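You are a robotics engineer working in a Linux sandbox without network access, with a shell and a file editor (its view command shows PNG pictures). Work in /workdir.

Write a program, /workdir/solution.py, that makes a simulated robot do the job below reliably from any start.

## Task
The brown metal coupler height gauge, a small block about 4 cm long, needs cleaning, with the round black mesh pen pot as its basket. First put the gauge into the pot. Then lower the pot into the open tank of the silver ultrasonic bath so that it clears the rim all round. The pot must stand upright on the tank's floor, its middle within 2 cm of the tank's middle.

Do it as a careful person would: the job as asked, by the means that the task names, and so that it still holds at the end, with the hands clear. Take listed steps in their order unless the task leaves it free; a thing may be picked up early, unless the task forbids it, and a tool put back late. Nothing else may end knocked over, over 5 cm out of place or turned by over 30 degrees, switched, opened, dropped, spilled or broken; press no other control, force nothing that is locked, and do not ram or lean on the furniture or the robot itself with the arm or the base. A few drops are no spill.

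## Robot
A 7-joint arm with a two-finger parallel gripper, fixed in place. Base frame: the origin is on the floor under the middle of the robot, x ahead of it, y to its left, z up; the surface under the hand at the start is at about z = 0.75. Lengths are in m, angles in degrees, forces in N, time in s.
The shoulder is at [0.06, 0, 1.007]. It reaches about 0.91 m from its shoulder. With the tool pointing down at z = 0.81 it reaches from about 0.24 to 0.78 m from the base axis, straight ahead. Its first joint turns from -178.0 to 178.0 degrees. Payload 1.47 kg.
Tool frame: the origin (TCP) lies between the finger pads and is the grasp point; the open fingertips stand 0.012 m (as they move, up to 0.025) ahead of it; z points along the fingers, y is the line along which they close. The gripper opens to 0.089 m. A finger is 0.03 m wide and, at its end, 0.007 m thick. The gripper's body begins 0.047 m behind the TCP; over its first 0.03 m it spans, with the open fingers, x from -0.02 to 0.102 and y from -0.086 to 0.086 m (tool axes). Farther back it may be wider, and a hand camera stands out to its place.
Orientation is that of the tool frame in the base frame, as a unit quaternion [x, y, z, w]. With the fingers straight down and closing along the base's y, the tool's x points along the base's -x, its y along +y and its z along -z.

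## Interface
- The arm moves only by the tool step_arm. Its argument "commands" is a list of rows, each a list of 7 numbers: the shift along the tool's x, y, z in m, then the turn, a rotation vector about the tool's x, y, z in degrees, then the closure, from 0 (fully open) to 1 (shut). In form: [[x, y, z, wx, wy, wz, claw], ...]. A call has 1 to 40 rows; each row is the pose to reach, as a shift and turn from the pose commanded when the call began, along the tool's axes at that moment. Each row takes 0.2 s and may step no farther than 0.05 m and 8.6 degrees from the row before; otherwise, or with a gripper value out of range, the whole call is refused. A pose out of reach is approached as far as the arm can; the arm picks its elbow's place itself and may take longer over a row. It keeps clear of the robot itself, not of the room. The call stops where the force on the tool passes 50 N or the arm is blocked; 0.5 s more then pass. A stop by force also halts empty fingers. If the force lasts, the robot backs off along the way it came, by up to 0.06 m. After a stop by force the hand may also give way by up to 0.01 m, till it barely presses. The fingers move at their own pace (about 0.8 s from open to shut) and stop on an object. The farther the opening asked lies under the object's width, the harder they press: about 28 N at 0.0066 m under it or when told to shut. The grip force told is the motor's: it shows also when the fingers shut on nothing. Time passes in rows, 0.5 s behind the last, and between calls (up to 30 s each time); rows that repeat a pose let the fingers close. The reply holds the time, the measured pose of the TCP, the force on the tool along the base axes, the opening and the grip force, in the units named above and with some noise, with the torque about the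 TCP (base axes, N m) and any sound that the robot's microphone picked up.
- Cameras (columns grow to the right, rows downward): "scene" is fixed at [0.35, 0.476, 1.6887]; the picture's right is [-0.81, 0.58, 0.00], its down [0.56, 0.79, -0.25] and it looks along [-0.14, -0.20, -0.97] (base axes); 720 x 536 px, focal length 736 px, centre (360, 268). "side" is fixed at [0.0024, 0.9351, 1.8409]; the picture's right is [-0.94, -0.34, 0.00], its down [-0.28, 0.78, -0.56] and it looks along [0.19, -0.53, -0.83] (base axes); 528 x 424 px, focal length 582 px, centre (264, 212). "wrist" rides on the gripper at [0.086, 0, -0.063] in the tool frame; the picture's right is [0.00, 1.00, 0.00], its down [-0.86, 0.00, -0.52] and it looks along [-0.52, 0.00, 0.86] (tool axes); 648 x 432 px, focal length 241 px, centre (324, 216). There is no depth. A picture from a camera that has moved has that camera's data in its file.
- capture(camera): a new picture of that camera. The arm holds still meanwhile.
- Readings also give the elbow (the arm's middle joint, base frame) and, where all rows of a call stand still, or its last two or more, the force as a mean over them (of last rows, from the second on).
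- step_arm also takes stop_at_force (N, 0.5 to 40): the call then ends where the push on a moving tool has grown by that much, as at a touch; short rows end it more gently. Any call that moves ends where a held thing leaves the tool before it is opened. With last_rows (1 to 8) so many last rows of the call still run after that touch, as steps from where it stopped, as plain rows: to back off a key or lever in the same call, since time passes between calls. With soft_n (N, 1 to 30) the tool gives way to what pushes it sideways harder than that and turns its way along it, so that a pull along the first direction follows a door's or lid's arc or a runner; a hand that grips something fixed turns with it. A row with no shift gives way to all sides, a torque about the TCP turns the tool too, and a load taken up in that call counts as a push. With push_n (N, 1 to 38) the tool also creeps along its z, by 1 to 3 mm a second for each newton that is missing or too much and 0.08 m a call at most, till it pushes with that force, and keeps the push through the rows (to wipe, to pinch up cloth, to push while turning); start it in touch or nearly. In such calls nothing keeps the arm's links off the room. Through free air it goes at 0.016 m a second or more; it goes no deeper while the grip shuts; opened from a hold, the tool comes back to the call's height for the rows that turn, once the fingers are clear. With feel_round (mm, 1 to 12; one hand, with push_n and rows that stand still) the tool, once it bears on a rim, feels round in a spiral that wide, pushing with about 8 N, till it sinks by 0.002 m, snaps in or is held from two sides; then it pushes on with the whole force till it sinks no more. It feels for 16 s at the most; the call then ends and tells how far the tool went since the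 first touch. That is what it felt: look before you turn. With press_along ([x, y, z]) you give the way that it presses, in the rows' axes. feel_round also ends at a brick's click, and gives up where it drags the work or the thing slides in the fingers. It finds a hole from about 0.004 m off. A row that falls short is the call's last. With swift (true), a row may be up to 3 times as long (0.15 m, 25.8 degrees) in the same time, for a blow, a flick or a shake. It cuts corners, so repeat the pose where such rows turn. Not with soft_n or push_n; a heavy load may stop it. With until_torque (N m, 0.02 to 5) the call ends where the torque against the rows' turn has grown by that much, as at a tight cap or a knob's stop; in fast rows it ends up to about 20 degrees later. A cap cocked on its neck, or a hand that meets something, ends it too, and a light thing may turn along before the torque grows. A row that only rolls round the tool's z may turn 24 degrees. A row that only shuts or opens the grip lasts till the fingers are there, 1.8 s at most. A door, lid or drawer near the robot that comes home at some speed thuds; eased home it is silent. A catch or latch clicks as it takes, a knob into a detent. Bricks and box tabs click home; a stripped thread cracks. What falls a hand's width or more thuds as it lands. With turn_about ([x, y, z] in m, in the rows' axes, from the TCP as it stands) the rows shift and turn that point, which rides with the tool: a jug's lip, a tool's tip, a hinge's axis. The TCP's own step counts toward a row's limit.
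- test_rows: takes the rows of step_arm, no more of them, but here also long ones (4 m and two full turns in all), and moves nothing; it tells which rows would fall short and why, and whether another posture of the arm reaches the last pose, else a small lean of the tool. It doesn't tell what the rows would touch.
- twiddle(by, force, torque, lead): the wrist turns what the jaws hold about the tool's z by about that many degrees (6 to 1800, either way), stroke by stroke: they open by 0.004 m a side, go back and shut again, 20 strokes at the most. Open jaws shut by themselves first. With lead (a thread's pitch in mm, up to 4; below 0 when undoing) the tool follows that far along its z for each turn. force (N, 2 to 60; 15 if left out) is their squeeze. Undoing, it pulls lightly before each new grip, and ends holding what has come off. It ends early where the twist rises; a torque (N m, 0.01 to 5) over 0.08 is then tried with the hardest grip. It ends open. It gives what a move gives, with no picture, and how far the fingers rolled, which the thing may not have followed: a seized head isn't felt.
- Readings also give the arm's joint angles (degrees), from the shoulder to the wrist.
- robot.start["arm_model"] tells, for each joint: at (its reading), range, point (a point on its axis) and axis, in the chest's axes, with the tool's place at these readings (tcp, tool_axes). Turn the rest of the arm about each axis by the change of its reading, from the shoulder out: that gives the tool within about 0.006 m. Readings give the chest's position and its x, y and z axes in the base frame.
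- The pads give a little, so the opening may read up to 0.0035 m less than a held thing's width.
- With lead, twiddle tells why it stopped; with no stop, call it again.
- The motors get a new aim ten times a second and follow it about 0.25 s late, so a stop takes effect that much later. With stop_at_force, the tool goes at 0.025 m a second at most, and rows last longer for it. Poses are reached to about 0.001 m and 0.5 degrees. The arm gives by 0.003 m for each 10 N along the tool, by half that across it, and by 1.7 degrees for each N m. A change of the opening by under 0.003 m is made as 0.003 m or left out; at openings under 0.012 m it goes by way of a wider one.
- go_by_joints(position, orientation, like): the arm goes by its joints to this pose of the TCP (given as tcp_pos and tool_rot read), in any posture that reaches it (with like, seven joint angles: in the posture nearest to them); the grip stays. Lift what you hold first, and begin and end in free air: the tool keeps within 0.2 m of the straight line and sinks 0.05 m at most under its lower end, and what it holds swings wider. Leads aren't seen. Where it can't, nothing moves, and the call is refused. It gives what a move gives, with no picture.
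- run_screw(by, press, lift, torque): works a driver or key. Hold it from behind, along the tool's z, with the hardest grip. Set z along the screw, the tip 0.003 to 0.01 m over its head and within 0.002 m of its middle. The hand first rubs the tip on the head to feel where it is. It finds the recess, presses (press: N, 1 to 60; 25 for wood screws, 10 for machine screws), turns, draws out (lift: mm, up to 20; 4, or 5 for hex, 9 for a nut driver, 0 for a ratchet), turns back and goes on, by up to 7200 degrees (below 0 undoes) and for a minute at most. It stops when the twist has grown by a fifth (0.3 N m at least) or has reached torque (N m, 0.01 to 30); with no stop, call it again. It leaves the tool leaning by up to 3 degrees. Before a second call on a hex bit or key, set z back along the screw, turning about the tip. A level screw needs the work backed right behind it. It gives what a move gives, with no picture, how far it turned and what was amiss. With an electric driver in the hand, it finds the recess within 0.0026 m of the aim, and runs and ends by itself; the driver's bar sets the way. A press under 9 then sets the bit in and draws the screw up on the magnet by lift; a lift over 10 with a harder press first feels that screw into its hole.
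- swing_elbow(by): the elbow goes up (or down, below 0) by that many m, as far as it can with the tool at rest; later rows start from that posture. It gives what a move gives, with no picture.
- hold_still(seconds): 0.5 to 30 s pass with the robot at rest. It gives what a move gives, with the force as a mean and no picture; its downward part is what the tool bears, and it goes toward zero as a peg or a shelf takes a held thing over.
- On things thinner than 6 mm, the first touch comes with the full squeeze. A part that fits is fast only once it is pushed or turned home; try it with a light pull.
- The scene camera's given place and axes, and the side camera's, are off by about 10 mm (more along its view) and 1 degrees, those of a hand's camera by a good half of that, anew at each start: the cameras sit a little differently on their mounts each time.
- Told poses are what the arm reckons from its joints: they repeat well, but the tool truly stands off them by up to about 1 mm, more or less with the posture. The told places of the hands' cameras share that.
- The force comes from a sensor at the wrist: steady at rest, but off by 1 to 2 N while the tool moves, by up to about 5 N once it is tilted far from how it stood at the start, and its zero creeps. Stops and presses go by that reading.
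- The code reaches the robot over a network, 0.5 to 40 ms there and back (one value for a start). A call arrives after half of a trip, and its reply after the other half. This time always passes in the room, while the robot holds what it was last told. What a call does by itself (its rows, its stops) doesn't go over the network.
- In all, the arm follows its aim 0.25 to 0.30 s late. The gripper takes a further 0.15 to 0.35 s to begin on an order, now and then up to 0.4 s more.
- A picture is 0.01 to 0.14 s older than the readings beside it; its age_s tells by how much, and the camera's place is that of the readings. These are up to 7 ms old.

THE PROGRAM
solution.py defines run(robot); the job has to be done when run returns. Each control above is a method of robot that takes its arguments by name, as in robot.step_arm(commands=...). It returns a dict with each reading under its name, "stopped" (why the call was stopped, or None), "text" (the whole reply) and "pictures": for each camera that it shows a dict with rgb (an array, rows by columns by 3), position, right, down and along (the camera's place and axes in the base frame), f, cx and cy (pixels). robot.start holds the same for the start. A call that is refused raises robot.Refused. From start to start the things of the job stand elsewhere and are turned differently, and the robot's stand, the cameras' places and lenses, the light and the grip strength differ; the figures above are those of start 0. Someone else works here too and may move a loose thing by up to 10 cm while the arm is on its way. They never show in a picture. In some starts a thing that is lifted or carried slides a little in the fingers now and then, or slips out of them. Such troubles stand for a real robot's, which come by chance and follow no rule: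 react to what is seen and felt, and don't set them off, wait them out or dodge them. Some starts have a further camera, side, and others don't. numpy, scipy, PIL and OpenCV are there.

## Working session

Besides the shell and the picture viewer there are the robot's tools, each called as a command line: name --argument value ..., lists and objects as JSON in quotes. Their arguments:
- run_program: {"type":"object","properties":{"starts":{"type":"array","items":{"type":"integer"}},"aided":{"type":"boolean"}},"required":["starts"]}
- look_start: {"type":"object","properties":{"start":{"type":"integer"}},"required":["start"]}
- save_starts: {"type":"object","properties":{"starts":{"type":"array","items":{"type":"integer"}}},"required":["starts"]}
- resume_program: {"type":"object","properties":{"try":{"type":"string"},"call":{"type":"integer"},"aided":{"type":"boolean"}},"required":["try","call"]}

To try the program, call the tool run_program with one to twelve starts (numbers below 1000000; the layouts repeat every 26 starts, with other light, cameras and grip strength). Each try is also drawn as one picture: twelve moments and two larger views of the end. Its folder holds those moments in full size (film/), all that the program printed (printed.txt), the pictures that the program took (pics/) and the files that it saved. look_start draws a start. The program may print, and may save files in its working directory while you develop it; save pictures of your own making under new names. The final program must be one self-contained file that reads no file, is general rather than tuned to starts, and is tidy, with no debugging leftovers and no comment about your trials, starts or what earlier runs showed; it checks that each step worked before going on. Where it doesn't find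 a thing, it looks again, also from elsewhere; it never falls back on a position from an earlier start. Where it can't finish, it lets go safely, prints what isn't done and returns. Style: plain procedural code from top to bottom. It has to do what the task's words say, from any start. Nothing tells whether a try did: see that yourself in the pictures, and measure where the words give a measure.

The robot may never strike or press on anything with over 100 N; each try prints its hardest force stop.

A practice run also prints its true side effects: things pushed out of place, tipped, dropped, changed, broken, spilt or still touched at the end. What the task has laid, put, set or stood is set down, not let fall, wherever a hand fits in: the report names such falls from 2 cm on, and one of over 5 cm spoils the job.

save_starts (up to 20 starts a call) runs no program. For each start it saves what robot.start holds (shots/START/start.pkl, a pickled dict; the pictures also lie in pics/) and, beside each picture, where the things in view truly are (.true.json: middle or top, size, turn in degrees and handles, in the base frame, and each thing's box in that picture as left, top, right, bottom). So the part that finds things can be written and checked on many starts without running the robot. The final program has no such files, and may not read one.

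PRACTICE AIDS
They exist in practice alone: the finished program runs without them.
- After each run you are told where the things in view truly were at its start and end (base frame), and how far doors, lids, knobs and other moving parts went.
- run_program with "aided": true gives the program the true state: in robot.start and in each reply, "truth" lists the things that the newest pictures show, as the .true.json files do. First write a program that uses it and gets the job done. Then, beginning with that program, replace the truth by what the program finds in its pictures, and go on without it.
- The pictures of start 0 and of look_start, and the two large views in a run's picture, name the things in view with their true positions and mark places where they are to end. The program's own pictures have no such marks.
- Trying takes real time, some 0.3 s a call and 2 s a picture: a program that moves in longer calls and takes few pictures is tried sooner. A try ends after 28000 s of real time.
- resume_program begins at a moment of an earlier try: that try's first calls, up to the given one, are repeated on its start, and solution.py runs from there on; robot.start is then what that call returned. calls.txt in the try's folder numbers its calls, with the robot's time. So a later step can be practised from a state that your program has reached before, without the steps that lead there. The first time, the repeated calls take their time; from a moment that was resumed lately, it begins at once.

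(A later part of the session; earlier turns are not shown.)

```bash
cd /workdir && sed -n 1,420p solution.py
```

```text
"""Put the height gauge into the mesh pot, then stand the pot in the tank of the ultrasonic bath.

A pose is an array [x, y, z, yaw, lean_x, lean_y]: the TCP, the hand's turn about the vertical
(0: fingers closing along y, camera on the -x side) and how far the fingers point towards +x and +y.
The bath is (x, y, yaw), its own x running across the tank, away from its front panel; the gauge is
(x, y, yaw), the pot (x, y, height of its foot) and a fallen pot (x, y, the way its mouth points).
All of them are found with the hand's camera.
"""
from contextlib import suppress

import cv2
import numpy as np
from scipy.optimize import least_squares
from scipy.spatial.transform import Rotation

TABLE = 0.75
BATH_HALF, TANK_HALF = np.array([0.088, 0.135]), np.array([0.060, 0.107])
BATH_TOP, TANK_FLOOR = TABLE + 0.18, TABLE + 0.06
POT_RADIUS, POT_HEIGHT = 0.040, 0.098
SHOULDER = np.array([0.06, 0.0, 1.007])
LEAST_STRETCH, MOST_STRETCH, EASY_REACH = 0.22, 0.64, 0.62
FULL_OPENING, WIDE_OPENING, NARROW_OPENING, GAUGE_COLUMN = 0.0887, 0.052, 0.034, 0.010
LENS = np.array([[0.086, 0.0, -0.063]])
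GAUGE_IN_HAND = np.array([[x, y, 0.032] for x in (-0.022, 0.0, 0.022) for y in (-0.02, 0.0, 0.02)])
OVER_POT, OVER_BATH, SAFE_HEIGHT = TABLE + 0.143, TABLE + 0.25, TABLE + 0.32
CELL = 0.002

# The bench lies ahead and to the left of the robot. A survey pose is its offset from the bench's
# middle, its height, the hand's turn from the arm's bearing and its pitch.
BENCH = np.array([0.33, 0.52])
SURVEY = [(-0.07, -0.10, 1.10, 64, 0), (-0.03, -0.06, 1.10, 27, -10), (0.04, -0.10, 1.12, 54, -18),
          (-0.04, 0.04, 1.09, 138, -15), (-0.01, -0.06, 1.12, 170, -10), (-0.06, -0.08, 1.10, 234, 0)]
SURVEY_SHIFTS = [(0.0, 0.0), (0.0, 0.07), (0.0, -0.12), (-0.14, 0.03)]
ROUNDS = 40

state = {}


# ---------------------------------------------------------------- geometry

def turn2(yaw):
    c, s = np.cos(np.radians(yaw)), np.sin(np.radians(yaw))
    return np.array([[c, -s], [s, c]])


def rotation(pose):
    """The tool's orientation for one pose or an array of poses."""
    yaw, lean_x, lean_y = np.radians(np.asarray(pose)[..., 3:]).T
    zero = np.zeros_like(yaw)
    return (Rotation.from_rotvec(np.stack([lean_y, -lean_x, zero], -1))
            * Rotation.from_rotvec(np.stack([zero, zero, yaw], -1)) * Rotation.from_quat([0, 1, 0, 0]))


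def bearing(place):
    return np.degrees(np.arctan2(place[1] - SHOULDER[1], place[0] - SHOULDER[0]))


def spin(yaw, roll=0, pitch=0):
    return Rotation.from_euler("ZXY", [yaw, roll, pitch], degrees=True)


def make_pose(place, yaw, pitch=0.0, roll=0.0):
    """Pitch leans the fingers away from the camera, roll along their closing line.
    The yaw is wound into the range of the last joint."""
    top = bearing(place)
    return np.array([*place, top - (top - yaw) % 360, *(turn2(yaw) @ [pitch, roll])])


def pose_of(place, turn):
    """The pose for a place and an orientation of the tool."""
    axis = turn.apply([0, 0, 1])
    lean = turn2(np.degrees(np.arctan2(axis[1], axis[0])))[:, 0] * np.degrees(np.arccos(np.clip(-axis[2], -1, 1)))
    yaw = -np.degrees((rotation([*place, 0, *lean]).inv() * turn).as_rotvec()[2])
    return np.array([*make_pose(place, yaw)[:4], *lean])


def swung(pose, middle, turn, to):
    """The pose after the thing that it grips has been turned about its middle and brought to another place."""
    return pose_of(turn.apply(pose[:3] - middle) + to, turn * rotation(pose))


def raised(pose, by):
    return pose + np.array([0, 0, by, 0, 0, 0])


def backed(pose, by):
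    return pose - np.pad(rotation(pose).apply([0, 0, by]), (0, 3))


def stretch(pose):
    """How far upper arm and forearm have to span for this pose."""
    axis = rotation(pose).apply([0, 0, 1])
    wrist = pose[:3] - 0.247 * axis - SHOULDER
    along = wrist @ axis
    return np.hypot(np.linalg.norm(wrist - along * axis) - 0.076, along)


def within_joint_ranges(pose):
    return 20 <= bearing(pose) - pose[3] <= 340 and LEAST_STRETCH <= stretch(pose) <= MOST_STRETCH


def leaned_into_reach(pose):
    """The pose, with the fingers pointed outwards as far as it takes to reach it."""
    pose = np.array(pose, float)
    for _ in range(60):
        if stretch(pose) <= MOST_STRETCH:
            break
        pose[4:] += turn2(bearing(pose)) @ [0.5, 0]
    return pose


def link_angle(opening):
    return np.arccos((opening / 2 - 0.009) / 0.055)


def tip_ahead(opening):
    return 0.055 * np.sin(link_angle(opening)) - 0.030


def hand_boxes(opening):
    """The hand as boxes (x0, x1, y0, y1, z0, z1) in the tool frame; the camera's three come last."""
    half, tip = opening / 2, tip_ahead(opening)
    angle = link_angle(opening) - np.radians(27.5)
    knuckle_y, knuckle_z = 0.035 + 0.055 * np.cos(angle), 0.055 * np.sin(angle) - 0.091
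    finger = [(-0.016, 0.016, half, half + 0.007, tip - 0.010, tip),
              (-0.016, 0.016, half, half + 0.014, tip - 0.040, tip - 0.010),
              (-0.015, 0.015, half, half + 0.024, tip - 0.072, tip - 0.040),
              (-0.008, 0.008, half + 0.02, half + 0.036, tip - 0.072, tip - 0.050),
              (-0.008, 0.008, 0.045, knuckle_y, knuckle_z - 0.020, knuckle_z + 0.010)]
    return (finger + [(a, b, -d, -c, e, f) for a, b, c, d, e, f in finger]
            + [(-0.028, 0.028, -0.052, 0.052, -0.080, -0.047), (-0.037, 0.037, -0.050, 0.050, -0.180, -0.080),
               (-0.056, -0.030, -0.018, 0.018, -0.123, -0.083),
               (0.035, 0.080, -0.006, 0.006, -0.125, -0.085), (0.074, 0.101, -0.015, 0.015, -0.098, -0.064),
               (0.101, 0.110, -0.015, 0.015, -0.092, -0.076)])


def box_points(box, spacing):
    """Points on the edges of a box."""
    axes = [np.linspace(a, b, 2 + int((b - a) / spacing)) for a, b in zip(box[::2], box[1::2])]
    grid = np.stack(np.meshgrid(*axes, indexing="ij"), -1).reshape(-1, 3)
    on_face = np.isclose(grid, box[::2]) | np.isclose(grid, box[1::2])
    return grid[on_face.sum(1) >= 2]


def circle(radius, z, count):
    angle = np.arange(count) * 2 * np.pi / count
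    return np.stack([radius * np.cos(angle), radius * np.sin(angle), np.full(count, z)], -1)


def hand_points(opening):
    wrist = circle(0.115, -0.21, 24)
    return np.vstack([box_points(box, 0.012) for box in hand_boxes(opening)] + [wrist])


def placed(points, poses):
    """Tool-frame points in the base frame, for each of the poses."""
    poses = np.atleast_2d(poses)
    return points @ rotation(poses).as_matrix().transpose(0, 2, 1) + poses[:, None, :3]


def outside_rectangle(local, half):
    over = np.abs(local) - half
    return np.linalg.norm(np.maximum(over, 0), axis=-1) + np.minimum(over.max(-1), 0)


def outside_prism(beside, above):
    return np.hypot(np.maximum(beside, 0), np.maximum(above, 0)) + np.minimum(np.maximum(beside, above), 0)


def in_bath_frame(xy):
    return (np.asarray(xy) - state["bath"][:2]) @ turn2(state["bath"][2])


def clearance(points, with_pot=True):
    """The least distance from each set of points to the bath, its controls, the wall behind it, bottle and pot."""
    xy, z, bath = points[..., :2], points[..., 2], state["bath"]
    local = in_bath_frame(xy)
    casing = np.maximum(outside_rectangle(local, BATH_HALF), -outside_rectangle(local, TANK_HALF))
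    gap = np.minimum(outside_prism(casing, z - BATH_TOP), bath[0] + 0.17 - xy[..., 0])
    posts = [(bath[:2] + turn2(bath[2]) @ [-0.094, -0.034], 0.014, TABLE + 0.045),
             (bath[:2] + turn2(bath[2]) @ [-0.086, -0.095], 0.008, TABLE + 0.035)]
    if state["bottle"] is not None:
        posts += [(state["bottle"], 0.042, TABLE + 0.15), (state["bottle"], 0.030, TABLE + 0.215)]
    if with_pot and state["pot"] is not None:
        posts.append((state["pot"][:2], POT_RADIUS, state["pot"][2] + POT_HEIGHT))
    for middle, radius, top in posts:
        gap = np.minimum(gap, outside_prism(np.linalg.norm(xy - middle, axis=-1) - radius, z - top))
    return gap.min(-1)


# ---------------------------------------------------------------- moving

def note(reading):
    """Keep the newest readings, and the pose that they tell."""
    pose = pose_of(reading["tcp_pos"], Rotation.from_quat(reading["tool_rot"]))
    by_joint = bearing(pose) - 180 - reading["joint angles"][6]
    pose[3] = by_joint + (pose[3] - by_joint + 180) % 360 - 180
    state.update(pose=pose, joints=reading["joint angles"], opening=reading["gripper_width"], stopped=reading["stopped"])


def between(start, goal, step, turn):
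    """Poses from after the start up to the goal, at most this step and turn apart."""
    change = np.abs(goal - start)
    count = int(max(np.linalg.norm(change[:3]) / step, (change[3] + np.linalg.norm(change[4:])) / turn)) + 1
    return list(np.linspace(start, goal, count + 1)[1:])


def line(start, goal, step):
    return [leaned_into_reach(pose) for pose in between(start, goal, step, 6)]


def route(corners, step):
    return [pose for start, goal in zip(corners, corners[1:]) for pose in line(start, goal, step)]


def follow(poses, **options):
    """Go through the poses; False if a touch, a lost load or the end of the arm's reach cut the move short."""
    poses = np.vstack([between(a, b, 0.045, 7.5) for a, b in zip([state["pose"]] + poses, poses)])
    for first in range(0, len(poses), 24):
        part = poses[first:first + 24]
        back = rotation(state["pose"]).inv()
        rows = np.column_stack([back.apply(part[:, :3] - state["pose"][:3]),
                                np.degrees((back * rotation(part)).as_rotvec()), np.full(len(part), state["claw"])])
        note(state["robot"].step_arm(commands=np.vstack([rows, rows[-1]]).tolist(), **options))
        if state["stopped"] or len(between(state["pose"], part[-1], 0.006, 4)) > 1:
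            return False
    return True


def move(goal, step=0.03):
    return follow(line(state["pose"], goal, step))


def feel_towards(goal, force=3.0):
    """Creep to the goal; False if something was touched on the way."""
    return follow(line(state["pose"], goal, 0.004), stop_at_force=force)


def set_fingers(opening):
    state["claw"] = float(np.clip(1 - opening / FULL_OPENING, 0, 1))
    note(state["robot"].step_arm(commands=[[0, 0, 0, 0, 0, 0, state["claw"]]] * 2))


def grip(least):
    """Take hold of a thing at least this wide and ease the squeeze; False if there is none."""
    set_fingers(0)
    width = state["opening"]
    if width >= least:
        set_fingers(width - 0.004)
    return width >= least


def straighten_arm():
    """Bring the elbow back over the line from the shoulder to the hand, from which it strays in long turns."""
    pose, joints = state["pose"], state["joints"]
    if abs(joints[2]) + abs(joints[4]) > 40:
        like = [bearing(pose), -20, 0, 110, 0, 80, bearing(pose) - 180 - pose[3]]
        with suppress(state["robot"].Refused):
            note(state["robot"].go_by_joints(position=pose[:3].tolist(), orientation=rotation(pose).as_quat().tolist(),
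                                             like=np.array(like).tolist()))


def rise(height):
    return move(raised(state["pose"], max(height - state["pose"][2], 0)), 0.02)


def open_fingers(opening):
    """Set the empty fingers, high enough for them to sweep clear of the bath."""
    rise(OVER_BATH)
    set_fingers(opening)


def travel(goal, load=None, lowest=OVER_POT):
    """Go up, across at the lowest height at which hand and load are clear, and down to the goal.
    A load is rather taken round the bath than over it."""
    start, points, step, detours = state["pose"], hand_points(state["opening"]), 0.035, (0,)
    if load is not None:
        points, step, detours = np.vstack([points, load]), 0.018, (0, 0.04, 0.08)
    height = max(start[2], goal[2], lowest)
    while True:
        up, over = raised(start, height - start[2]), raised(goal, height - goal[2])
        for detour in detours:
            via = (up + over) / 2 - [detour, 0, 0, 0, 0, 0]
            room = clearance(placed(points, route([up, up, via, over], 0.012)))
            if height > SAFE_HEIGHT or room.min() >= np.clip(min(room[0], room[-1]) - 0.002, 0.004, 0.02):
                return follow(route([start, up, up, via, over, over, goal], step))
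        height += 0.01


# ---------------------------------------------------------------- choosing poses

def table_depths(points):
    """How far the points lie inside the bare table, and how far once small things on it count as table too."""
    places, depths = state["bare map"]
    return np.moveaxis(sample(depths + 0.1, (points[..., 1::-1] - places[0, 0, 1::-1]) / CELL) - 0.1, -1, 0)


def best_pose(options, *openings, with_pot=True):
    """Of (pose, cost) options the cheapest, counting lack of room at any of these openings as cost; with its clearance.
    Off the bare table the fingers stay above the baseboard, and the rest of the hand above the small things on it."""
    options = [(pose, cost) for pose, cost in options if within_joint_ranges(pose)]
    if not options:
        return None, -1.0
    poses, costs = np.array([pose for pose, _ in options]), np.array([cost for _, cost in options], float)
    points = placed(np.vstack([hand_points(opening) for opening in openings]), poses)
    bare, filled = table_depths(points)
    beside = np.maximum(0.06 - np.linalg.norm(points[..., :2] - poses[:, None, :2], axis=-1), bare)
    over_clutter = outside_prism(beside, points[..., 2] - TABLE - 0.058).min(-1)
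    over_board = outside_prism(filled, points[..., 2] - TABLE - 0.014).min(-1)
    room = np.min([clearance(points, with_pot), over_clutter + 0.022, over_board + 0.012], axis=0)
    costs += 300 * np.maximum(-over_clutter, 0)
    for failed in state["failed poses"]:
        alike = np.abs((poses[:, 3] - failed[3] + 180) % 360 - 180) < 25
        costs += 4 * alike * (np.linalg.norm(poses[:, :3] - failed[:3], axis=1) < 0.03)
    costs += (150 * np.maximum(0.016 - room, 0) + 1500 * np.maximum(0.009 - room, 0)
              + np.abs(poses[:, 3] - state["pose"][3]) / 400)
    best = np.argmin(costs)
    return poses[best], room[best]


def pose_at_gauge(gauge, yaw, pitch, roll, opening, height, aside=0.0):
    """The pose that puts the pads beside the gauge, with their lowest corner at that height."""
    pose = make_pose([gauge[0], gauge[1], 0], yaw, pitch, roll)
    tips = rotation(pose).apply([0, 0, tip_ahead(opening)])
    slant = np.sin(np.radians([pitch, roll]))
    pose[:2] += turn2(yaw) @ (slant * [0.014, 0.007] + [aside, 0]) - tips[:2]
    pose[2] = TABLE + height + np.abs(slant) @ [0.016, 0.008] - tips[2]
    return pose


def narrow_grip(gauge):
    """A grip across the gauge's column, above its foot: the hand then fits deep into the pot."""
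    options = [(pose_at_gauge(gauge, gauge[2] + flip + off, pitch, roll, NARROW_OPENING, 0.005),
                abs(off) / 10 + abs(pitch) / 12 + abs(roll) / 6)
               for flip in (0, 180) for off in (0, -8, 8, -16, 16)
               for pitch in (0, -6, 6, -12, 12, -18, 18) for roll in (0, -5, 5, -10, 10)]
    return best_pose(options, NARROW_OPENING, GAUGE_COLUMN)


def fetching_grip(gauge):
    """A grip from any side, to take the gauge out of a corner."""
    slants = [(pitch, 0) for pitch in range(-30, 31, 5)]
    slants += [(0, -0.01), (0, 0.01), (-50, 0.002), (-55, 0.007), (-58, 0.011)]
    options = [(pose_at_gauge(gauge, gauge[2] + off, pitch, 0, WIDE_OPENING, 0.002, aside),
                abs(np.sin(np.radians(2 * off))) / 2 + abs(pitch) / 20 + 30 * abs(aside))
               for off in range(0, 360, 6) for pitch, aside in slants]
    return best_pose(options, WIDE_OPENING, GAUGE_COLUMN)


def dragging_pose(gauge):
    """The shut fingertips on top of the gauge, with the hand leaning out of its corner."""
    options = [(pose_at_gauge(gauge, yaw, 0, roll, 0, 0.011), abs(roll) / 20)
               for yaw in range(0, 360, 6) for roll in (-50, -45, -40, -35, 35, 40, 45, 50)]
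    return best_pose(options, 0)


def pot_grip(pot):
    """A grip round the outside of the pot, under its rim, that needs little turning on the way to the tank."""
    yaw = state["bath"][2]
    poses = [make_pose(pot + [0, 0, POT_HEIGHT - 0.021], yaw + off, pitch)
             for off in range(-180, 180, 10) for pitch in (0, -7, 7, -14, 14)]
    options = [(pose, np.linalg.norm(pose[4:]) / 10 + abs(pose[3] - yaw) / 200) for pose in poses]
    return best_pose(options, FULL_OPENING, with_pot=False)


def fallen_grip(fallen):
    """A grip round the fallen pot, from over its mouth if there is room, so that a quarter turn stands it up.
    A tightly folded arm swings its elbow far out, so that counts against a grip."""
    options = []
    for pitch, along, most_roll, flips in ((-10, 0, 35, (0, 180)), (0, 0, 38, (0, 180)), (15, 0.02, 32, (0, 180)),
                                           (34, 0.034, 26, (180,)), (44, 0.034, 26, (0, 180)), (54, 0.034, 24, (0,))):
        place = laid_out(np.array([[along, 0, TABLE + POT_RADIUS]]), fallen)[0, 0]
        options += [(backed(pose_of(place, spin(fallen[2], roll, pitch) * rotation([0, 0, 0, flip, 0, 0])), 0.004),
                     4 * (pitch < 30) + abs(roll) / 15 + abs(pitch - 44) / 40)
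                    for roll in np.linspace(-most_roll, most_roll, 13) for flip in flips]
    return best_pose([(pose, cost + 200 * max(0.33 - stretch(pose), 0)) for pose, cost in options], FULL_OPENING)


def release_pose(pot, opening):
    """As deep in the pot as the fingers go with this opening."""
    options = [(make_pose(pot + [0, 0, 0.065 + opening / 2], yaw, pitch), abs(pitch) / 5)
               for yaw in range(0, 360, 10) for pitch in (0, -8, 8)]
    return best_pose(options, opening, with_pot=False)


def viewing_pose(eye):
    """A pose that puts the camera at this place, looking down."""
    poses = [make_pose(eye, yaw, pitch) for yaw in range(0, 360, 15) for pitch in (-15, -25)]
    poses = [pose + np.pad(eye - placed(LENS, pose)[0, 0], (0, 3)) for pose in poses]
    return best_pose([(pose, np.linalg.norm(pose[4:]) / 50) for pose in poses], state["opening"])


def free_spot(grips, radius, away_from):
    """Of grips on a thing at the origin, one shifted to bare table with room round it; or None."""
    spots = state["bare map"][0][::6, ::6].reshape(-1, 3) * [1, 1, 0]
    spots = spots[table_depths(spots)[0] >= radius]
    room = clearance(spots[:, None] + [0, 0, TABLE + 0.06])
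    if away_from is not None:
        room = np.minimum(room, np.linalg.norm(spots[:, :2] - away_from[:2], axis=1) - 0.02)
    distance = np.linalg.norm(spots[:, :2] - SHOULDER[:2], axis=1)
    costs = 100 * np.maximum(0.11 - room, 0) + 15 * np.abs(distance - EASY_REACH) - 50 * table_depths(spots)[0]
    options = [(pose_of(grip[:3] + spots[k], rotation(grip)), costs[k]) for k in costs.argsort()[:80] for grip in grips]
    pose, room = best_pose(options, state["opening"] + 0.01)
    return pose if room >= 0.008 else None


# ---------------------------------------------------------------- the hand's camera

def camera(view, mount=None):
    """The camera's place and axes, corrected for how it truly sits on its mount."""
    mount = state["mount"] if mount is None else mount
    return view["place"] + mount[:3] @ view["axes"], Rotation.from_rotvec(mount[3:]).as_matrix() @ view["axes"]


def project(view, points, mount=None):
    place, axes = camera(view, mount)
    local = (np.asarray(points) - place) @ axes.T
    return view["f"] * local[..., :2] / np.maximum(local[..., 2:], 0.004) + view["centre"]
```

run_program --starts '[102,103,104,105,106,107,108,109,110,111]' --aided false

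```text
start 102: the program ran to its end; ended at 487 s after 215 calls; force stops 0; side effects: none; picture: runs/054_start102/film.png
truly, at the start (base frame, m): brown height gauge middle [0.344, 0.626, 0.756], turned -30.0 degrees; pen pot middle [0.342, 0.51, 0.799], turned -18.0 degrees; bath top [0.497, 0.515, 0.81], turned -90.0 degrees; flat wagon middle [0.21, 0.47, 0.772], turned -90.0 degrees; wheelset middle [0.134, 0.515, 0.768], turned -59.0 degrees; ultrasonic bath power button middle [0.407, 0.42, 0.776], slid to -0.0 (shut 0.0, open 0.002); wheelset middle [0.144, 0.574, 0.768], turned -102.0 degrees; ultrasonic bath timer knob middle [0.401, 0.481, 0.782], turned to 0.0 degrees (shut 0.0, open 270.0); wheelset middle [0.136, 0.592, 0.768], turned -86.0 degrees; goods van middle [0.21, 0.62, 0.787], turned -90.0 degrees
truly, at the end (base frame, m): brown height gauge middle [0.489, 0.487, 0.833], turned -53.0 degrees; pen pot middle [0.498, 0.515, 0.859], turned -18.0 degrees; bath top [0.497, 0.515, 0.81], turned -90.0 degrees; ultrasonic bath middle [0.497, 0.515, 0.84], turned -90.0 degrees; ultrasonic bath timer knob middle [0.401, 0.481, 0.782], turned to 0.0 degrees (shut 0.0, open 270.0); ultrasonic bath power button middle [0.407, 0.42, 0.776], slid to -0.0 (shut 0.0, open 0.002); ultrasonic bath plug middle [0.677, 0.64, 0.86], turned -90.0 degrees; wash bottle middle [0.529, 0.705, 0.855], turned 180.0 degrees; ultrasonic bath cord middle [0.639, 0.634, 0.774]; throttle plug middle [0.677, 0.75, 0.86], turned -90.0 degrees; flat wagon middle [0.21, 0.47, 0.772], turned -90.0 degrees; goods van middle [0.21, 0.62, 0.787], turned -90.0 degrees; throttle cord middle [0.475, 0.791, 0.761]
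truly, parts that move: ultrasonic bath power button slides from 0 (shut) to 2 (open) mm: -0 at the start, -0 to -0 on the way, -0 at the end; ultrasonic bath timer knob turns from 0 (shut) to 270 (open) degrees: 0 at the start, 0 to 0 on the way, 0 at the end; throttle power key slides from 0 (shut) to 2 (open) mm: -0 at the start, -0 to -0 on the way, -0 at the end; direction slider slides from 0 (shut) to 18 (open) mm: 18 at the start, 18 to 18 on the way, 18 at the end; label printer power button slides from 0 (shut) to 2 (open) mm: -0 at the start, -0 to -0 on the way, -0 at the end; speed knob turns from 0 (shut) to 270 (open) degrees: 0 at the start, 0 to 0 on the way, 0 at the end
Done: the gauge is in the pot, and the pot stands in the middle of the tank.

start 103: the program ran to its end; ended at 108 s after 50 calls; force stops 0; side effects: none; picture: runs/054_start103/film.png
truly, at the start (base frame, m): brown height gauge middle [0.333, 0.58, 0.756], turned -155.0 degrees; pen pot middle [0.304, 0.367, 0.799], turned -163.0 degrees; bath top [0.497, 0.465, 0.81], turned -90.0 degrees; track rubber middle [-0.08, 0.46, 0.76], turned -75.0 degrees; wheelset middle [0.134, 0.465, 0.768], turned -59.0 degrees; wheelset middle [0.136, 0.542, 0.768], turned -86.0 degrees; wheelset middle [0.144, 0.524, 0.768], turned -102.0 degrees; open wagon middle [0.06, 0.68, 0.785], turned -90.0 degrees; goods van middle [0.21, 0.57, 0.787], turned -90.0 degrees; flat wagon middle [0.21, 0.42, 0.772], turned -90.0 degrees
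truly, at the end (base frame, m): brown height gauge middle [0.498, 0.468, 0.82], turned -159.0 degrees; pen pot middle [0.495, 0.465, 0.859], turned -163.0 degrees; bath top [0.497, 0.465, 0.81], turned -90.0 degrees; ultrasonic bath middle [0.497, 0.465, 0.84], turned -90.0 degrees; ultrasonic bath timer knob middle [0.401, 0.431, 0.782], turned to 0.0 degrees (shut 0.0, open 270.0); ultrasonic bath power button middle [0.407, 0.371, 0.776], slid to -0.0 (shut 0.0, open 0.002); ultrasonic bath plug middle [0.677, 0.59, 0.86], turned -90.0 degrees; wash bottle middle [0.529, 0.655, 0.855], turned 180.0 degrees; ultrasonic bath cord middle [0.639, 0.584, 0.774]; throttle plug middle [0.677, 0.7, 0.86], turned -90.0 degrees; flat wagon middle [0.21, 0.42, 0.772], turned -90.0 degrees; goods van middle [0.21, 0.57, 0.787], turned -90.0 degrees; throttle cord middle [0.474, 0.741, 0.761]
truly, parts that move: ultrasonic bath timer knob turns from 0 (shut) to 270 (open) degrees: 0 at the start, 0 to 0 on the way, 0 at the end; ultrasonic bath power button slides from 0 (shut) to 2 (open) mm: -0 at the start, -0 to -0 on the way, -0 at the end; throttle power key slides from 0 (shut) to 2 (open) mm: -0 at the start, -0 to -0 on the way, -0 at the end; direction slider slides from 0 (shut) to 18 (open) mm: 18 at the start, 18 to 18 on the way, 18 at the end; label printer power button slides from 0 (shut) to 2 (open) mm: -0 at the start, -0 to -0 on the way, -0 at the end; speed knob turns from 0 (shut) to 270 (open) degrees: 0 at the start, 0 to 0 on the way, 0 at the end
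Done: the gauge is in the pot, and the pot stands in the middle of the tank.

start 104: the program ran to its end; ended at 208 s after 104 calls; force stops 0; side effects: none; picture: runs/054_start104/film.png
truly, at the start (base frame, m): brown height gauge middle [0.241, 0.53, 0.756], turned 62.0 degrees; pen pot middle [0.22, 0.393, 0.799], turned -4.0 degrees; bath top [0.395, 0.358, 0.81], turned -84.0 degrees; goods van middle [0.11, 0.52, 0.787], turned -90.0 degrees; flat wagon middle [0.11, 0.37, 0.772], turned -90.0 degrees; wheelset middle [0.044, 0.474, 0.768], turned -102.0 degrees; wheelset middle [0.034, 0.415, 0.768], turned -59.0 degrees; wheelset middle [0.036, 0.492, 0.768], turned -86.0 degrees; ultrasonic bath timer knob middle [0.303, 0.314, 0.782], turned to 0.0 degrees (shut 0.0, open 270.0); direction slider middle [0.051, 0.71, 0.815], slid to 0.018 (shut 0.0, open 0.018); open wagon middle [-0.04, 0.63, 0.785], turned -90.0 degrees; ultrasonic bath middle [0.395, 0.358, 0.84], turned -84.0 degrees; throttle power key middle [0.091, 0.72, 0.81], slid to -0.0 (shut 0.0, open 0.002); ultrasonic bath power button middle [0.316, 0.254, 0.776], slid to -0.0 (shut 0.0, open 0.002); wash bottle middle [0.429, 0.605, 0.855], turned 180.0 degrees; track rubber middle [-0.18, 0.41, 0.76], turned -75.0 degrees
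truly, at the end (base frame, m): brown height gauge middle [0.386, 0.372, 0.82], turned 126.0 degrees; pen pot middle [0.395, 0.359, 0.859], turned -8.0 degrees; bath top [0.395, 0.358, 0.81], turned -84.0 degrees; ultrasonic bath middle [0.395, 0.358, 0.84], turned -84.0 degrees; ultrasonic bath timer knob middle [0.303, 0.314, 0.782], turned to 0.0 degrees (shut 0.0, open 270.0); ultrasonic bath plug middle [0.577, 0.54, 0.86], turned -90.0 degrees; ultrasonic bath cord middle [0.525, 0.507, 0.779]; wash bottle middle [0.429, 0.605, 0.855], turned 180.0 degrees; flat wagon middle [0.11, 0.37, 0.772], turned -90.0 degrees; throttle plug middle [0.577, 0.65, 0.86], turned -90.0 degrees; goods van middle [0.11, 0.52, 0.787], turned -90.0 degrees
truly, parts that move: ultrasonic bath timer knob turns from 0 (shut) to 270 (open) degrees: 0 at the start, 0 to 0 on the way, 0 at the end; direction slider slides from 0 (shut) to 18 (open) mm: 18 at the start, 18 to 18 on the way, 18 at the end; throttle power key slides from 0 (shut) to 2 (open) mm: -0 at the start, -0 to -0 on the way, -0 at the end; ultrasonic bath power button slides from 0 (shut) to 2 (open) mm: -0 at the start, -0 to -0 on the way, -0 at the end; label printer power button slides from 0 (shut) to 2 (open) mm: -0 at the start, -0 to -0 on the way, -0 at the end; goods van axle turns from 0 (shut) to 360 (open) degrees: -0 at the start, -0 to -0 on the way, -0 at the end
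Done: the gauge is in the pot, and the pot stands in the middle of the tank.

start 105: the program ran to its end; ended at 152 s after 74 calls; force stops 0; side effects: none; picture: runs/054_start105/film.png
truly, at the start (base frame, m): brown height gauge middle [0.308, 0.388, 0.756], turned -48.0 degrees; pen pot middle [0.26, 0.53, 0.799], turned -57.0 degrees; bath top [0.447, 0.465, 0.81], turned -90.0 degrees; wheelset middle [0.084, 0.465, 0.768], turned -59.0 degrees; track rubber middle [-0.13, 0.46, 0.76], turned -75.0 degrees; wheelset middle [0.086, 0.542, 0.768], turned -86.0 degrees; wheelset middle [0.094, 0.524, 0.768], turned -102.0 degrees; open wagon middle [0.01, 0.68, 0.785], turned -90.0 degrees; goods van middle [0.16, 0.57, 0.787], turned -90.0 degrees; flat wagon middle [0.16, 0.42, 0.772], turned -90.0 degrees; direction slider middle [0.101, 0.76, 0.815], slid to 0.018 (shut 0.0, open 0.018); throttle power key middle [0.141, 0.77, 0.81], slid to -0.0 (shut 0.0, open 0.002)
truly, at the end (base frame, m): brown height gauge middle [0.443, 0.455, 0.832], turned -10.0 degrees; pen pot middle [0.447, 0.464, 0.859], turned -56.0 degrees; bath top [0.447, 0.465, 0.81], turned -90.0 degrees; ultrasonic bath middle [0.447, 0.465, 0.84], turned -90.0 degrees; ultrasonic bath timer knob middle [0.351, 0.431, 0.782], turned to 0.0 degrees (shut 0.0, open 270.0); ultrasonic bath plug middle [0.627, 0.59, 0.86], turned -90.0 degrees; wash bottle middle [0.479, 0.655, 0.855], turned 180.0 degrees; ultrasonic bath cord middle [0.589, 0.584, 0.774]; flat wagon middle [0.16, 0.42, 0.772], turned -90.0 degrees; goods van middle [0.16, 0.57, 0.787], turned -90.0 degrees; throttle cord middle [0.425, 0.741, 0.761]
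truly, parts that move: direction slider slides from 0 (shut) to 18 (open) mm: 18 at the start, 18 to 18 on the way, 18 at the end; throttle power key slides from 0 (shut) to 2 (open) mm: -0 at the start, -0 to -0 on the way, -0 at the end; ultrasonic bath timer knob turns from 0 (shut) to 270 (open) degrees: 0 at the start, 0 to 0 on the way, 0 at the end; ultrasonic bath power button slides from 0 (shut) to 2 (open) mm: -0 at the start, -0 to -0 on the way, -0 at the end; label printer power button slides from 0 (shut) to 2 (open) mm: -0 at the start, -0 to -0 on the way, -0 at the end; speed knob turns from 0 (shut) to 270 (open) degrees: 0 at the start, 0 to 0 on the way, 0 at the end
Done: the gauge is in the pot, and the pot stands in the middle of the tank.

start 106: the program ran to its end; ended at 155 s after 77 calls; force stops 0; side effects: none; picture: runs/054_start106/film.png
truly, at the start (base frame, m): brown height gauge middle [0.302, 0.607, 0.756], turned 83.0 degrees; pen pot middle [0.279, 0.409, 0.799], turned 18.0 degrees; bath top [0.447, 0.465, 0.81], turned -90.0 degrees; flat wagon middle [0.16, 0.42, 0.772], turned -90.0 degrees; ultrasonic bath power button middle [0.357, 0.37, 0.776], slid to -0.0 (shut 0.0, open 0.002); ultrasonic bath timer knob middle [0.351, 0.431, 0.782], turned to 0.0 degrees (shut 0.0, open 270.0); wheelset middle [0.084, 0.465, 0.768], turned -59.0 degrees; wheelset middle [0.094, 0.524, 0.768], turned -102.0 degrees; goods van middle [0.16, 0.57, 0.787], turned -90.0 degrees; ultrasonic bath middle [0.447, 0.465, 0.84], turned -90.0 degrees; wheelset middle [0.086, 0.542, 0.768], turned -86.0 degrees
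truly, at the end (base frame, m): brown height gauge middle [0.443, 0.47, 0.82], turned 61.0 degrees; pen pot middle [0.447, 0.466, 0.859], turned 16.0 degrees; bath top [0.447, 0.465, 0.81], turned -90.0 degrees; ultrasonic bath middle [0.447, 0.465, 0.84], turned -90.0 degrees; ultrasonic bath timer knob middle [0.351, 0.431, 0.782], turned to 0.0 degrees (shut 0.0, open 270.0); ultrasonic bath plug middle [0.627, 0.59, 0.86], turned -90.0 degrees; wash bottle middle [0.479, 0.655, 0.855], turned 180.0 degrees; ultrasonic bath cord middle [0.589, 0.584, 0.774]; flat wagon middle [0.16, 0.42, 0.772], turned -90.0 degrees; goods van middle [0.16, 0.57, 0.787], turned -90.0 degrees; throttle cord middle [0.425, 0.741, 0.761]
truly, parts that move: ultrasonic bath power button slides from 0 (shut) to 2 (open) mm: -0 at the start, -0 to -0 on the way, -0 at the end; ultrasonic bath timer knob turns from 0 (shut) to 270 (open) degrees: 0 at the start, 0 to 0 on the way, 0 at the end; label printer power button slides from 0 (shut) to 2 (open) mm: -0 at the start, -0 to -0 on the way, -0 at the end; throttle power key slides from 0 (shut) to 2 (open) mm: -0 at the start, -0 to -0 on the way, -0 at the end; direction slider slides from 0 (shut) to 18 (open) mm: 18 at the start, 18 to 18 on the way, 18 at the end; goods van axle turns from 0 (shut) to 360 (open) degrees: -0 at the start, -0 to -0 on the way, -0 at the end; goods van axle turns from 0 (shut) to 360 (open) degrees: -0 at the start, -0 to -0 on the way, -0 at the end; flat wagon axle turns from 0 (shut) to 360 (open) degrees: -0 at the start, -0 to -0 on the way, -0 at the end
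Done: the gauge is in the pot, and the pot stands in the middle of the tank.

start 107: the program ran to its end; ended at 111 s after 52 calls; force stops 0; side effects: none; picture: runs/054_start107/film.png
truly, at the start (base frame, m): brown height gauge middle [0.318, 0.625, 0.756], turned -78.0 degrees; pen pot middle [0.319, 0.437, 0.799], turned -141.0 degrees; bath top [0.497, 0.515, 0.81], turned -90.0 degrees; ultrasonic bath power button middle [0.407, 0.42, 0.776], slid to -0.0 (shut 0.0, open 0.002)
truly, at the end (base frame, m): brown height gauge middle [0.495, 0.515, 0.82], turned -69.0 degrees; pen pot middle [0.495, 0.515, 0.859], turned -141.0 degrees; bath top [0.497, 0.515, 0.81], turned -90.0 degrees; ultrasonic bath middle [0.497, 0.515, 0.84], turned -90.0 degrees; ultrasonic bath timer knob middle [0.401, 0.481, 0.782], turned to 0.0 degrees (shut 0.0, open 270.0); ultrasonic bath power button middle [0.407, 0.42, 0.776], slid to -0.0 (shut 0.0, open 0.002); ultrasonic bath plug middle [0.677, 0.64, 0.86], turned -90.0 degrees; wash bottle middle [0.529, 0.705, 0.855], turned 180.0 degrees; ultrasonic bath cord middle [0.639, 0.634, 0.774]; flat wagon middle [0.21, 0.47, 0.772], turned -90.0 degrees; goods van middle [0.21, 0.62, 0.787], turned -90.0 degrees; throttle cord middle [0.475, 0.791, 0.761]
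truly, parts that move: ultrasonic bath power button slides from 0 (shut) to 2 (open) mm: -0 at the start, -0 to -0 on the way, -0 at the end; ultrasonic bath timer knob turns from 0 (shut) to 270 (open) degrees: 0 at the start, 0 to 0 on the way, 0 at the end; throttle power key slides from 0 (shut) to 2 (open) mm: -0 at the start, -0 to -0 on the way, -0 at the end; direction slider slides from 0 (shut) to 18 (open) mm: 18 at the start, 18 to 18 on the way, 18 at the end; label printer power button slides from 0 (shut) to 2 (open) mm: -0 at the start, -0 to -0 on the way, -0 at the end; speed knob turns from 0 (shut) to 270 (open) degrees: 0 at the start, 0 to 0 on the way, 0 at the end; flat wagon axle turns from 0 (shut) to 360 (open) degrees: -0 at the start, -0 to -0 on the way, -0 at the end; open wagon axle turns from 0 (shut) to 360 (open) degrees: -0 at the start, -0 to -0 on the way, -0 at the end
Done: the gauge is in the pot, and the pot stands in the middle of the tank.

start 108: the program ran to its end; ended at 162 s after 77 calls; force stops 0; side effects: none; picture: runs/054_start108/film.png
truly, at the start (base frame, m): brown height gauge middle [0.241, 0.703, 0.756], turned -104.0 degrees; pen pot middle [0.284, 0.395, 0.799], turned -71.0 degrees; bath top [0.444, 0.451, 0.81], turned -90.0 degrees
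truly, at the end (base frame, m): brown height gauge middle [0.438, 0.455, 0.82], turned -30.0 degrees; pen pot middle [0.444, 0.452, 0.859], turned -70.0 degrees; bath top [0.444, 0.451, 0.81], turned -90.0 degrees; ultrasonic bath middle [0.444, 0.451, 0.84], turned -90.0 degrees; ultrasonic bath timer knob middle [0.348, 0.417, 0.782], turned to 0.0 degrees (shut 0.0, open 270.0); ultrasonic bath cord middle [0.581, 0.597, 0.781]; ultrasonic bath plug middle [0.627, 0.64, 0.86], turned -90.0 degrees; wash bottle middle [0.479, 0.705, 0.855], turned 180.0 degrees; flat wagon middle [0.16, 0.47, 0.772], turned -90.0 degrees; throttle plug middle [0.627, 0.75, 0.86], turned -90.0 degrees; goods van middle [0.16, 0.62, 0.787], turned -90.0 degrees
truly, parts that move: ultrasonic bath timer knob turns from 0 (shut) to 270 (open) degrees: 0 at the start, 0 to 0 on the way, 0 at the end; ultrasonic bath power button slides from 0 (shut) to 2 (open) mm: -0 at the start, -0 to -0 on the way, -0 at the end; throttle power key slides from 0 (shut) to 2 (open) mm: -0 at the start, -0 to -0 on the way, -0 at the end; label printer power button slides from 0 (shut) to 2 (open) mm: -0 at the start, -0 to -0 on the way, -0 at the end; direction slider slides from 0 (shut) to 18 (open) mm: 18 at the start, 18 to 18 on the way, 18 at the end; speed knob turns from 0 (shut) to 270 (open) degrees: 0 at the start, 0 to 0 on the way, 0 at the end; open wagon axle turns from 0 (shut) to 360 (open) degrees: -0 at the start, -0 to -0 on the way, -0 at the end
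Done: the gauge is in the pot, and the pot stands in the middle of the tank.

start 109: the program ran to its end; ended at 105 s after 49 calls; force stops 0; side effects: none; picture: runs/054_start109/film.png
truly, at the start (base frame, m): brown height gauge middle [0.284, 0.556, 0.756], turned -44.0 degrees; pen pot middle [0.289, 0.427, 0.799], turned 32.0 degrees; bath top [0.447, 0.465, 0.81], turned -90.0 degrees; ultrasonic bath middle [0.447, 0.465, 0.84], turned -90.0 degrees; ultrasonic bath timer knob middle [0.351, 0.431, 0.782], turned to 0.0 degrees (shut 0.0, open 270.0); flat wagon middle [0.16, 0.42, 0.772], turned -90.0 degrees; ultrasonic bath power button middle [0.357, 0.37, 0.776], slid to -0.0 (shut 0.0, open 0.002); goods van middle [0.16, 0.57, 0.787], turned -90.0 degrees; wheelset middle [0.084, 0.465, 0.768], turned -59.0 degrees; wheelset middle [0.094, 0.524, 0.768], turned -102.0 degrees; wheelset middle [0.086, 0.542, 0.768], turned -86.0 degrees; wash bottle middle [0.479, 0.655, 0.855], turned 180.0 degrees
truly, at the end (base frame, m): brown height gauge middle [0.449, 0.464, 0.82], turned 6.0 degrees; pen pot middle [0.448, 0.466, 0.859], turned 32.0 degrees; bath top [0.447, 0.465, 0.81], turned -90.0 degrees; ultrasonic bath middle [0.447, 0.465, 0.84], turned -90.0 degrees; ultrasonic bath timer knob middle [0.351, 0.431, 0.782], turned to 0.0 degrees (shut 0.0, open 270.0); ultrasonic bath power button middle [0.357, 0.37, 0.776], slid to -0.0 (shut 0.0, open 0.002); ultrasonic bath plug middle [0.627, 0.59, 0.86], turned -90.0 degrees; wash bottle middle [0.479, 0.655, 0.855], turned 180.0 degrees; ultrasonic bath cord middle [0.589, 0.584, 0.774]; throttle plug middle [0.627, 0.7, 0.86], turned -90.0 degrees;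 flat wagon middle [0.16, 0.42, 0.772], turned -90.0 degrees; goods van middle [0.16, 0.57, 0.787], turned -90.0 degrees; throttle cord middle [0.425, 0.741, 0.761]
truly, parts that move: ultrasonic bath timer knob turns from 0 (shut) to 270 (open) degrees: 0 at the start, 0 to 0 on the way, 0 at the end; ultrasonic bath power button slides from 0 (shut) to 2 (open) mm: -0 at the start, -0 to -0 on the way, -0 at the end; label printer power button slides from 0 (shut) to 2 (open) mm: -0 at the start, -0 to -0 on the way, -0 at the end; throttle power key slides from 0 (shut) to 2 (open) mm: -0 at the start, -0 to -0 on the way, -0 at the end; direction slider slides from 0 (shut) to 18 (open) mm: 18 at the start, 18 to 18 on the way, 18 at the end
Done: the gauge is in the pot, and the pot stands in the middle of the tank.

start 110: the program ran to its end; ended at 104 s after 50 calls; force stops 0; side effects: none; picture: runs/054_start110/film.png
truly, at the start (base frame, m): brown height gauge middle [0.302, 0.494, 0.756], turned 138.0 degrees; pen pot middle [0.32, 0.383, 0.799], turned 124.0 degrees; bath top [0.522, 0.453, 0.81], turned -92.0 degrees; wheelset middle [0.134, 0.465, 0.768], turned -59.0 degrees; flat wagon middle [0.21, 0.42, 0.772], turned -90.0 degrees; wheelset middle [0.144, 0.524, 0.768], turned -102.0 degrees; wheelset middle [0.136, 0.542, 0.768], turned -86.0 degrees; goods van middle [0.21, 0.57, 0.787], turned -90.0 degrees; track rubber middle [-0.08, 0.46, 0.76], turned -75.0 degrees; open wagon middle [0.06, 0.68, 0.785], turned -90.0 degrees; ultrasonic bath timer knob middle [0.424, 0.424, 0.782], turned to 0.0 degrees (shut 0.0, open 270.0)
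truly, at the end (base frame, m): brown height gauge middle [0.52, 0.452, 0.82], turned 136.0 degrees; pen pot middle [0.522, 0.453, 0.859], turned 124.0 degrees; bath top [0.522, 0.453, 0.81], turned -92.0 degrees; ultrasonic bath middle [0.522, 0.453, 0.84], turned -92.0 degrees; ultrasonic bath timer knob middle [0.424, 0.424, 0.782], turned to 0.0 degrees (shut 0.0, open 270.0); ultrasonic bath plug middle [0.677, 0.59, 0.86], turned -90.0 degrees; ultrasonic bath cord middle [0.653, 0.581, 0.774]; wash bottle middle [0.529, 0.655, 0.855], turned 180.0 degrees; flat wagon middle [0.21, 0.42, 0.772], turned -90.0 degrees; goods van middle [0.21, 0.57, 0.787], turned -90.0 degrees; throttle cord middle [0.475, 0.741, 0.761]
truly, parts that move: ultrasonic bath timer knob turns from 0 (shut) to 270 (open) degrees: 0 at the start, 0 to 0 on the way, 0 at the end; ultrasonic bath power button slides from 0 (shut) to 2 (open) mm: -0 at the start, -0 to -0 on the way, -0 at the end; throttle power key slides from 0 (shut) to 2 (open) mm: -0 at the start, -0 to -0 on the way, -0 at the end; direction slider slides from 0 (shut) to 18 (open) mm: 18 at the start, 18 to 18 on the way, 18 at the end; label printer power button slides from 0 (shut) to 2 (open) mm: -0 at the start, -0 to -0 on the way, -0 at the end; speed knob turns from 0 (shut) to 270 (open) degrees: 0 at the start, 0 to 0 on the way, 0 at the end
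Done: the gauge is in the pot, and the pot stands in the middle of the tank.

start 111: the program ran to its end; ended at 111 s after 50 calls; force stops 0; side effects: none; picture: runs/054_start111/film.png
truly, at the start (base frame, m): brown height gauge middle [0.258, 0.547, 0.756], turned -61.0 degrees; pen pot middle [0.291, 0.345, 0.799], turned 153.0 degrees; bath top [0.447, 0.415, 0.81], turned -90.0 degrees; ultrasonic bath middle [0.447, 0.415, 0.84], turned -90.0 degrees; ultrasonic bath timer knob middle [0.351, 0.381, 0.782], turned to 0.0 degrees (shut 0.0, open 270.0); ultrasonic bath power button middle [0.357, 0.321, 0.776], slid to -0.0 (shut 0.0, open 0.002); wash bottle middle [0.479, 0.605, 0.855], turned 180.0 degrees; ultrasonic bath plug middle [0.627, 0.54, 0.86], turned -90.0 degrees; flat wagon middle [0.16, 0.37, 0.772], turned -90.0 degrees; goods van middle [0.16, 0.52, 0.787], turned -90.0 degrees; ultrasonic bath cord middle [0.589, 0.534, 0.774]
truly, at the end (base frame, m): brown height gauge middle [0.447, 0.408, 0.82], turned -145.0 degrees; pen pot middle [0.444, 0.415, 0.859], turned 153.0 degrees; bath top [0.447, 0.415, 0.81], turned -90.0 degrees; ultrasonic bath middle [0.447, 0.415, 0.84], turned -90.0 degrees; ultrasonic bath timer knob middle [0.351, 0.381, 0.782], turned to 0.0 degrees (shut 0.0, open 270.0); ultrasonic bath plug middle [0.627, 0.54, 0.86], turned -90.0 degrees; wash bottle middle [0.479, 0.605, 0.855], turned 180.0 degrees; ultrasonic bath cord middle [0.589, 0.534, 0.774]; throttle plug middle [0.627, 0.65, 0.86], turned -90.0 degrees; flat wagon middle [0.16, 0.37, 0.772], turned -90.0 degrees; goods van middle [0.16, 0.52, 0.787], turned -90.0 degrees; throttle cord middle [0.424,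 0.691, 0.761]
truly, parts that move: ultrasonic bath timer knob turns from 0 (shut) to 270 (open) degrees: 0 at the start, 0 to 0 on the way, 0 at the end; ultrasonic bath power button slides from 0 (shut) to 2 (open) mm: -0 at the start, -0 to -0 on the way, -0 at the end; throttle power key slides from 0 (shut) to 2 (open) mm: -0 at the start, -0 to -0 on the way, -0 at the end; direction slider slides from 0 (shut) to 18 (open) mm: 18 at the start, 18 to 18 on the way, 18 at the end; label printer power button slides from 0 (shut) to 2 (open) mm: -0 at the start, -0 to -0 on the way, -0 at the end; speed knob turns from 0 (shut) to 270 (open) degrees: 0 at the start, 0 to 0 on the way, 0 at the end; goods van axle turns from 0 (shut) to 360 (open) degrees: -0 at the start, -0 to -0 on the way, -0 at the end; open wagon axle turns from 0 (shut) to 360 (open) degrees: -0 at the start, -0 to -0 on the way, -0 at the end
Done: the gauge is in the pot, and the pot stands in the middle of the tank.
```

View /workdir/runs/054_start102/film.png

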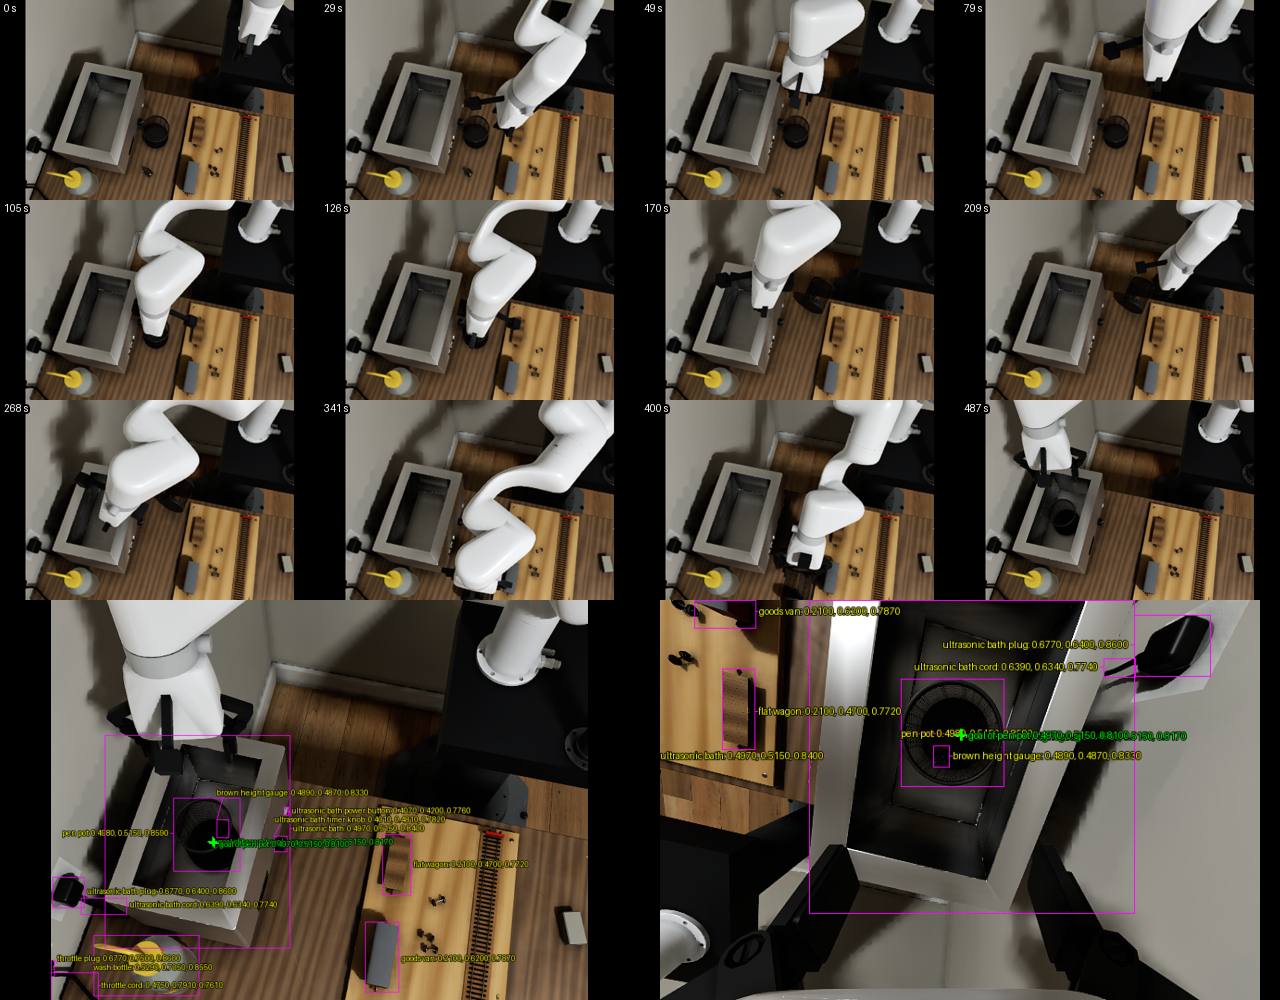

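```bash
cd /workdir && ls runs/054_start102 runs/054_start102/pics | head -100; cat runs/054_start102/printed.txt; cut -c1-170 runs/054_start102/calls.txt | head -30
```

```text
runs/054_start102:
calls.txt
film
film.png
pics
printed.txt
solution.py

runs/054_start102/pics:
000_scene.json
000_scene.png
000_side.json
000_side.png
000_wrist.json
000_wrist.png
004_wrist.json
004_wrist.png
007_wrist.json
007_wrist.png
009_wrist.json
009_wrist.png
012_wrist.json
012_wrist.png
014_wrist.json
014_wrist.png
017_wrist.json
017_wrist.png
020_wrist.json
020_wrist.png
026_wrist.json
026_wrist.png
029_wrist.json
029_wrist.png
032_wrist.json
032_wrist.png
037_wrist.json
037_wrist.png
039_wrist.json
039_wrist.png
041_wrist.json
041_wrist.png
044_wrist.json
044_wrist.png
046_wrist.json
046_wrist.png
049_wrist.json
049_wrist.png
056_wrist.json
056_wrist.png
059_wrist.json
059_wrist.png
066_wrist.json
066_wrist.png
073_wrist.json
073_wrist.png
078_wrist.json
078_wrist.png
089_wrist.json
089_wrist.png
091_wrist.json
091_wrist.png
093_wrist.json
093_wrist.png
096_wrist.json
096_wrist.png
098_wrist.json
098_wrist.png
100_wrist.json
100_wrist.png
103_wrist.json
103_wrist.png
109_wrist.json
109_wrist.png
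111_wrist.json
111_wrist.png
114_wrist.json
114_wrist.png
116_wrist.json
116_wrist.png
119_wrist.json
119_wrist.png
121_wrist.json
121_wrist.png
124_wrist.json
124_wrist.png
139_wrist.json
139_wrist.png
141_wrist.json
141_wrist.png
143_wrist.json
143_wrist.png
146_wrist.json
146_wrist.png
148_wrist.json
148_wrist.png
150_wrist.json
150_wrist.png
153_wrist.json
153_wrist.png
158_wrist.json
Done: the gauge is in the pot, and the pot stands in the middle of the tank.
1 1.0 s step_arm
2 2.5 s step_arm
3 4.0 s step_arm
4 4.0 s capture
5 6.4 s step_arm
6 6.4 s capture
7 8.8 s step_arm
8 8.8 s capture
9 12.6 s step_arm
10 12.6 s capture
11 15.2 s step_arm
12 15.2 s capture
13 18.4 s step_arm
14 18.4 s capture
15 29.5 s step_arm
16 29.5 s capture
17 31.1 s step_arm
18 32.0 s step_arm
19 37.5 s step_arm
20 40.1 s step_arm
21 40.1 s capture
22 44.4 s step_arm
23 44.4 s capture
24 49.4 s step_arm
25 49.5 s capture
26 51.7 s step_arm
27 52.6 s step_arm
28 57.0 s step_arm
29 57.0 s capture
30 59.4 s step_arm
```

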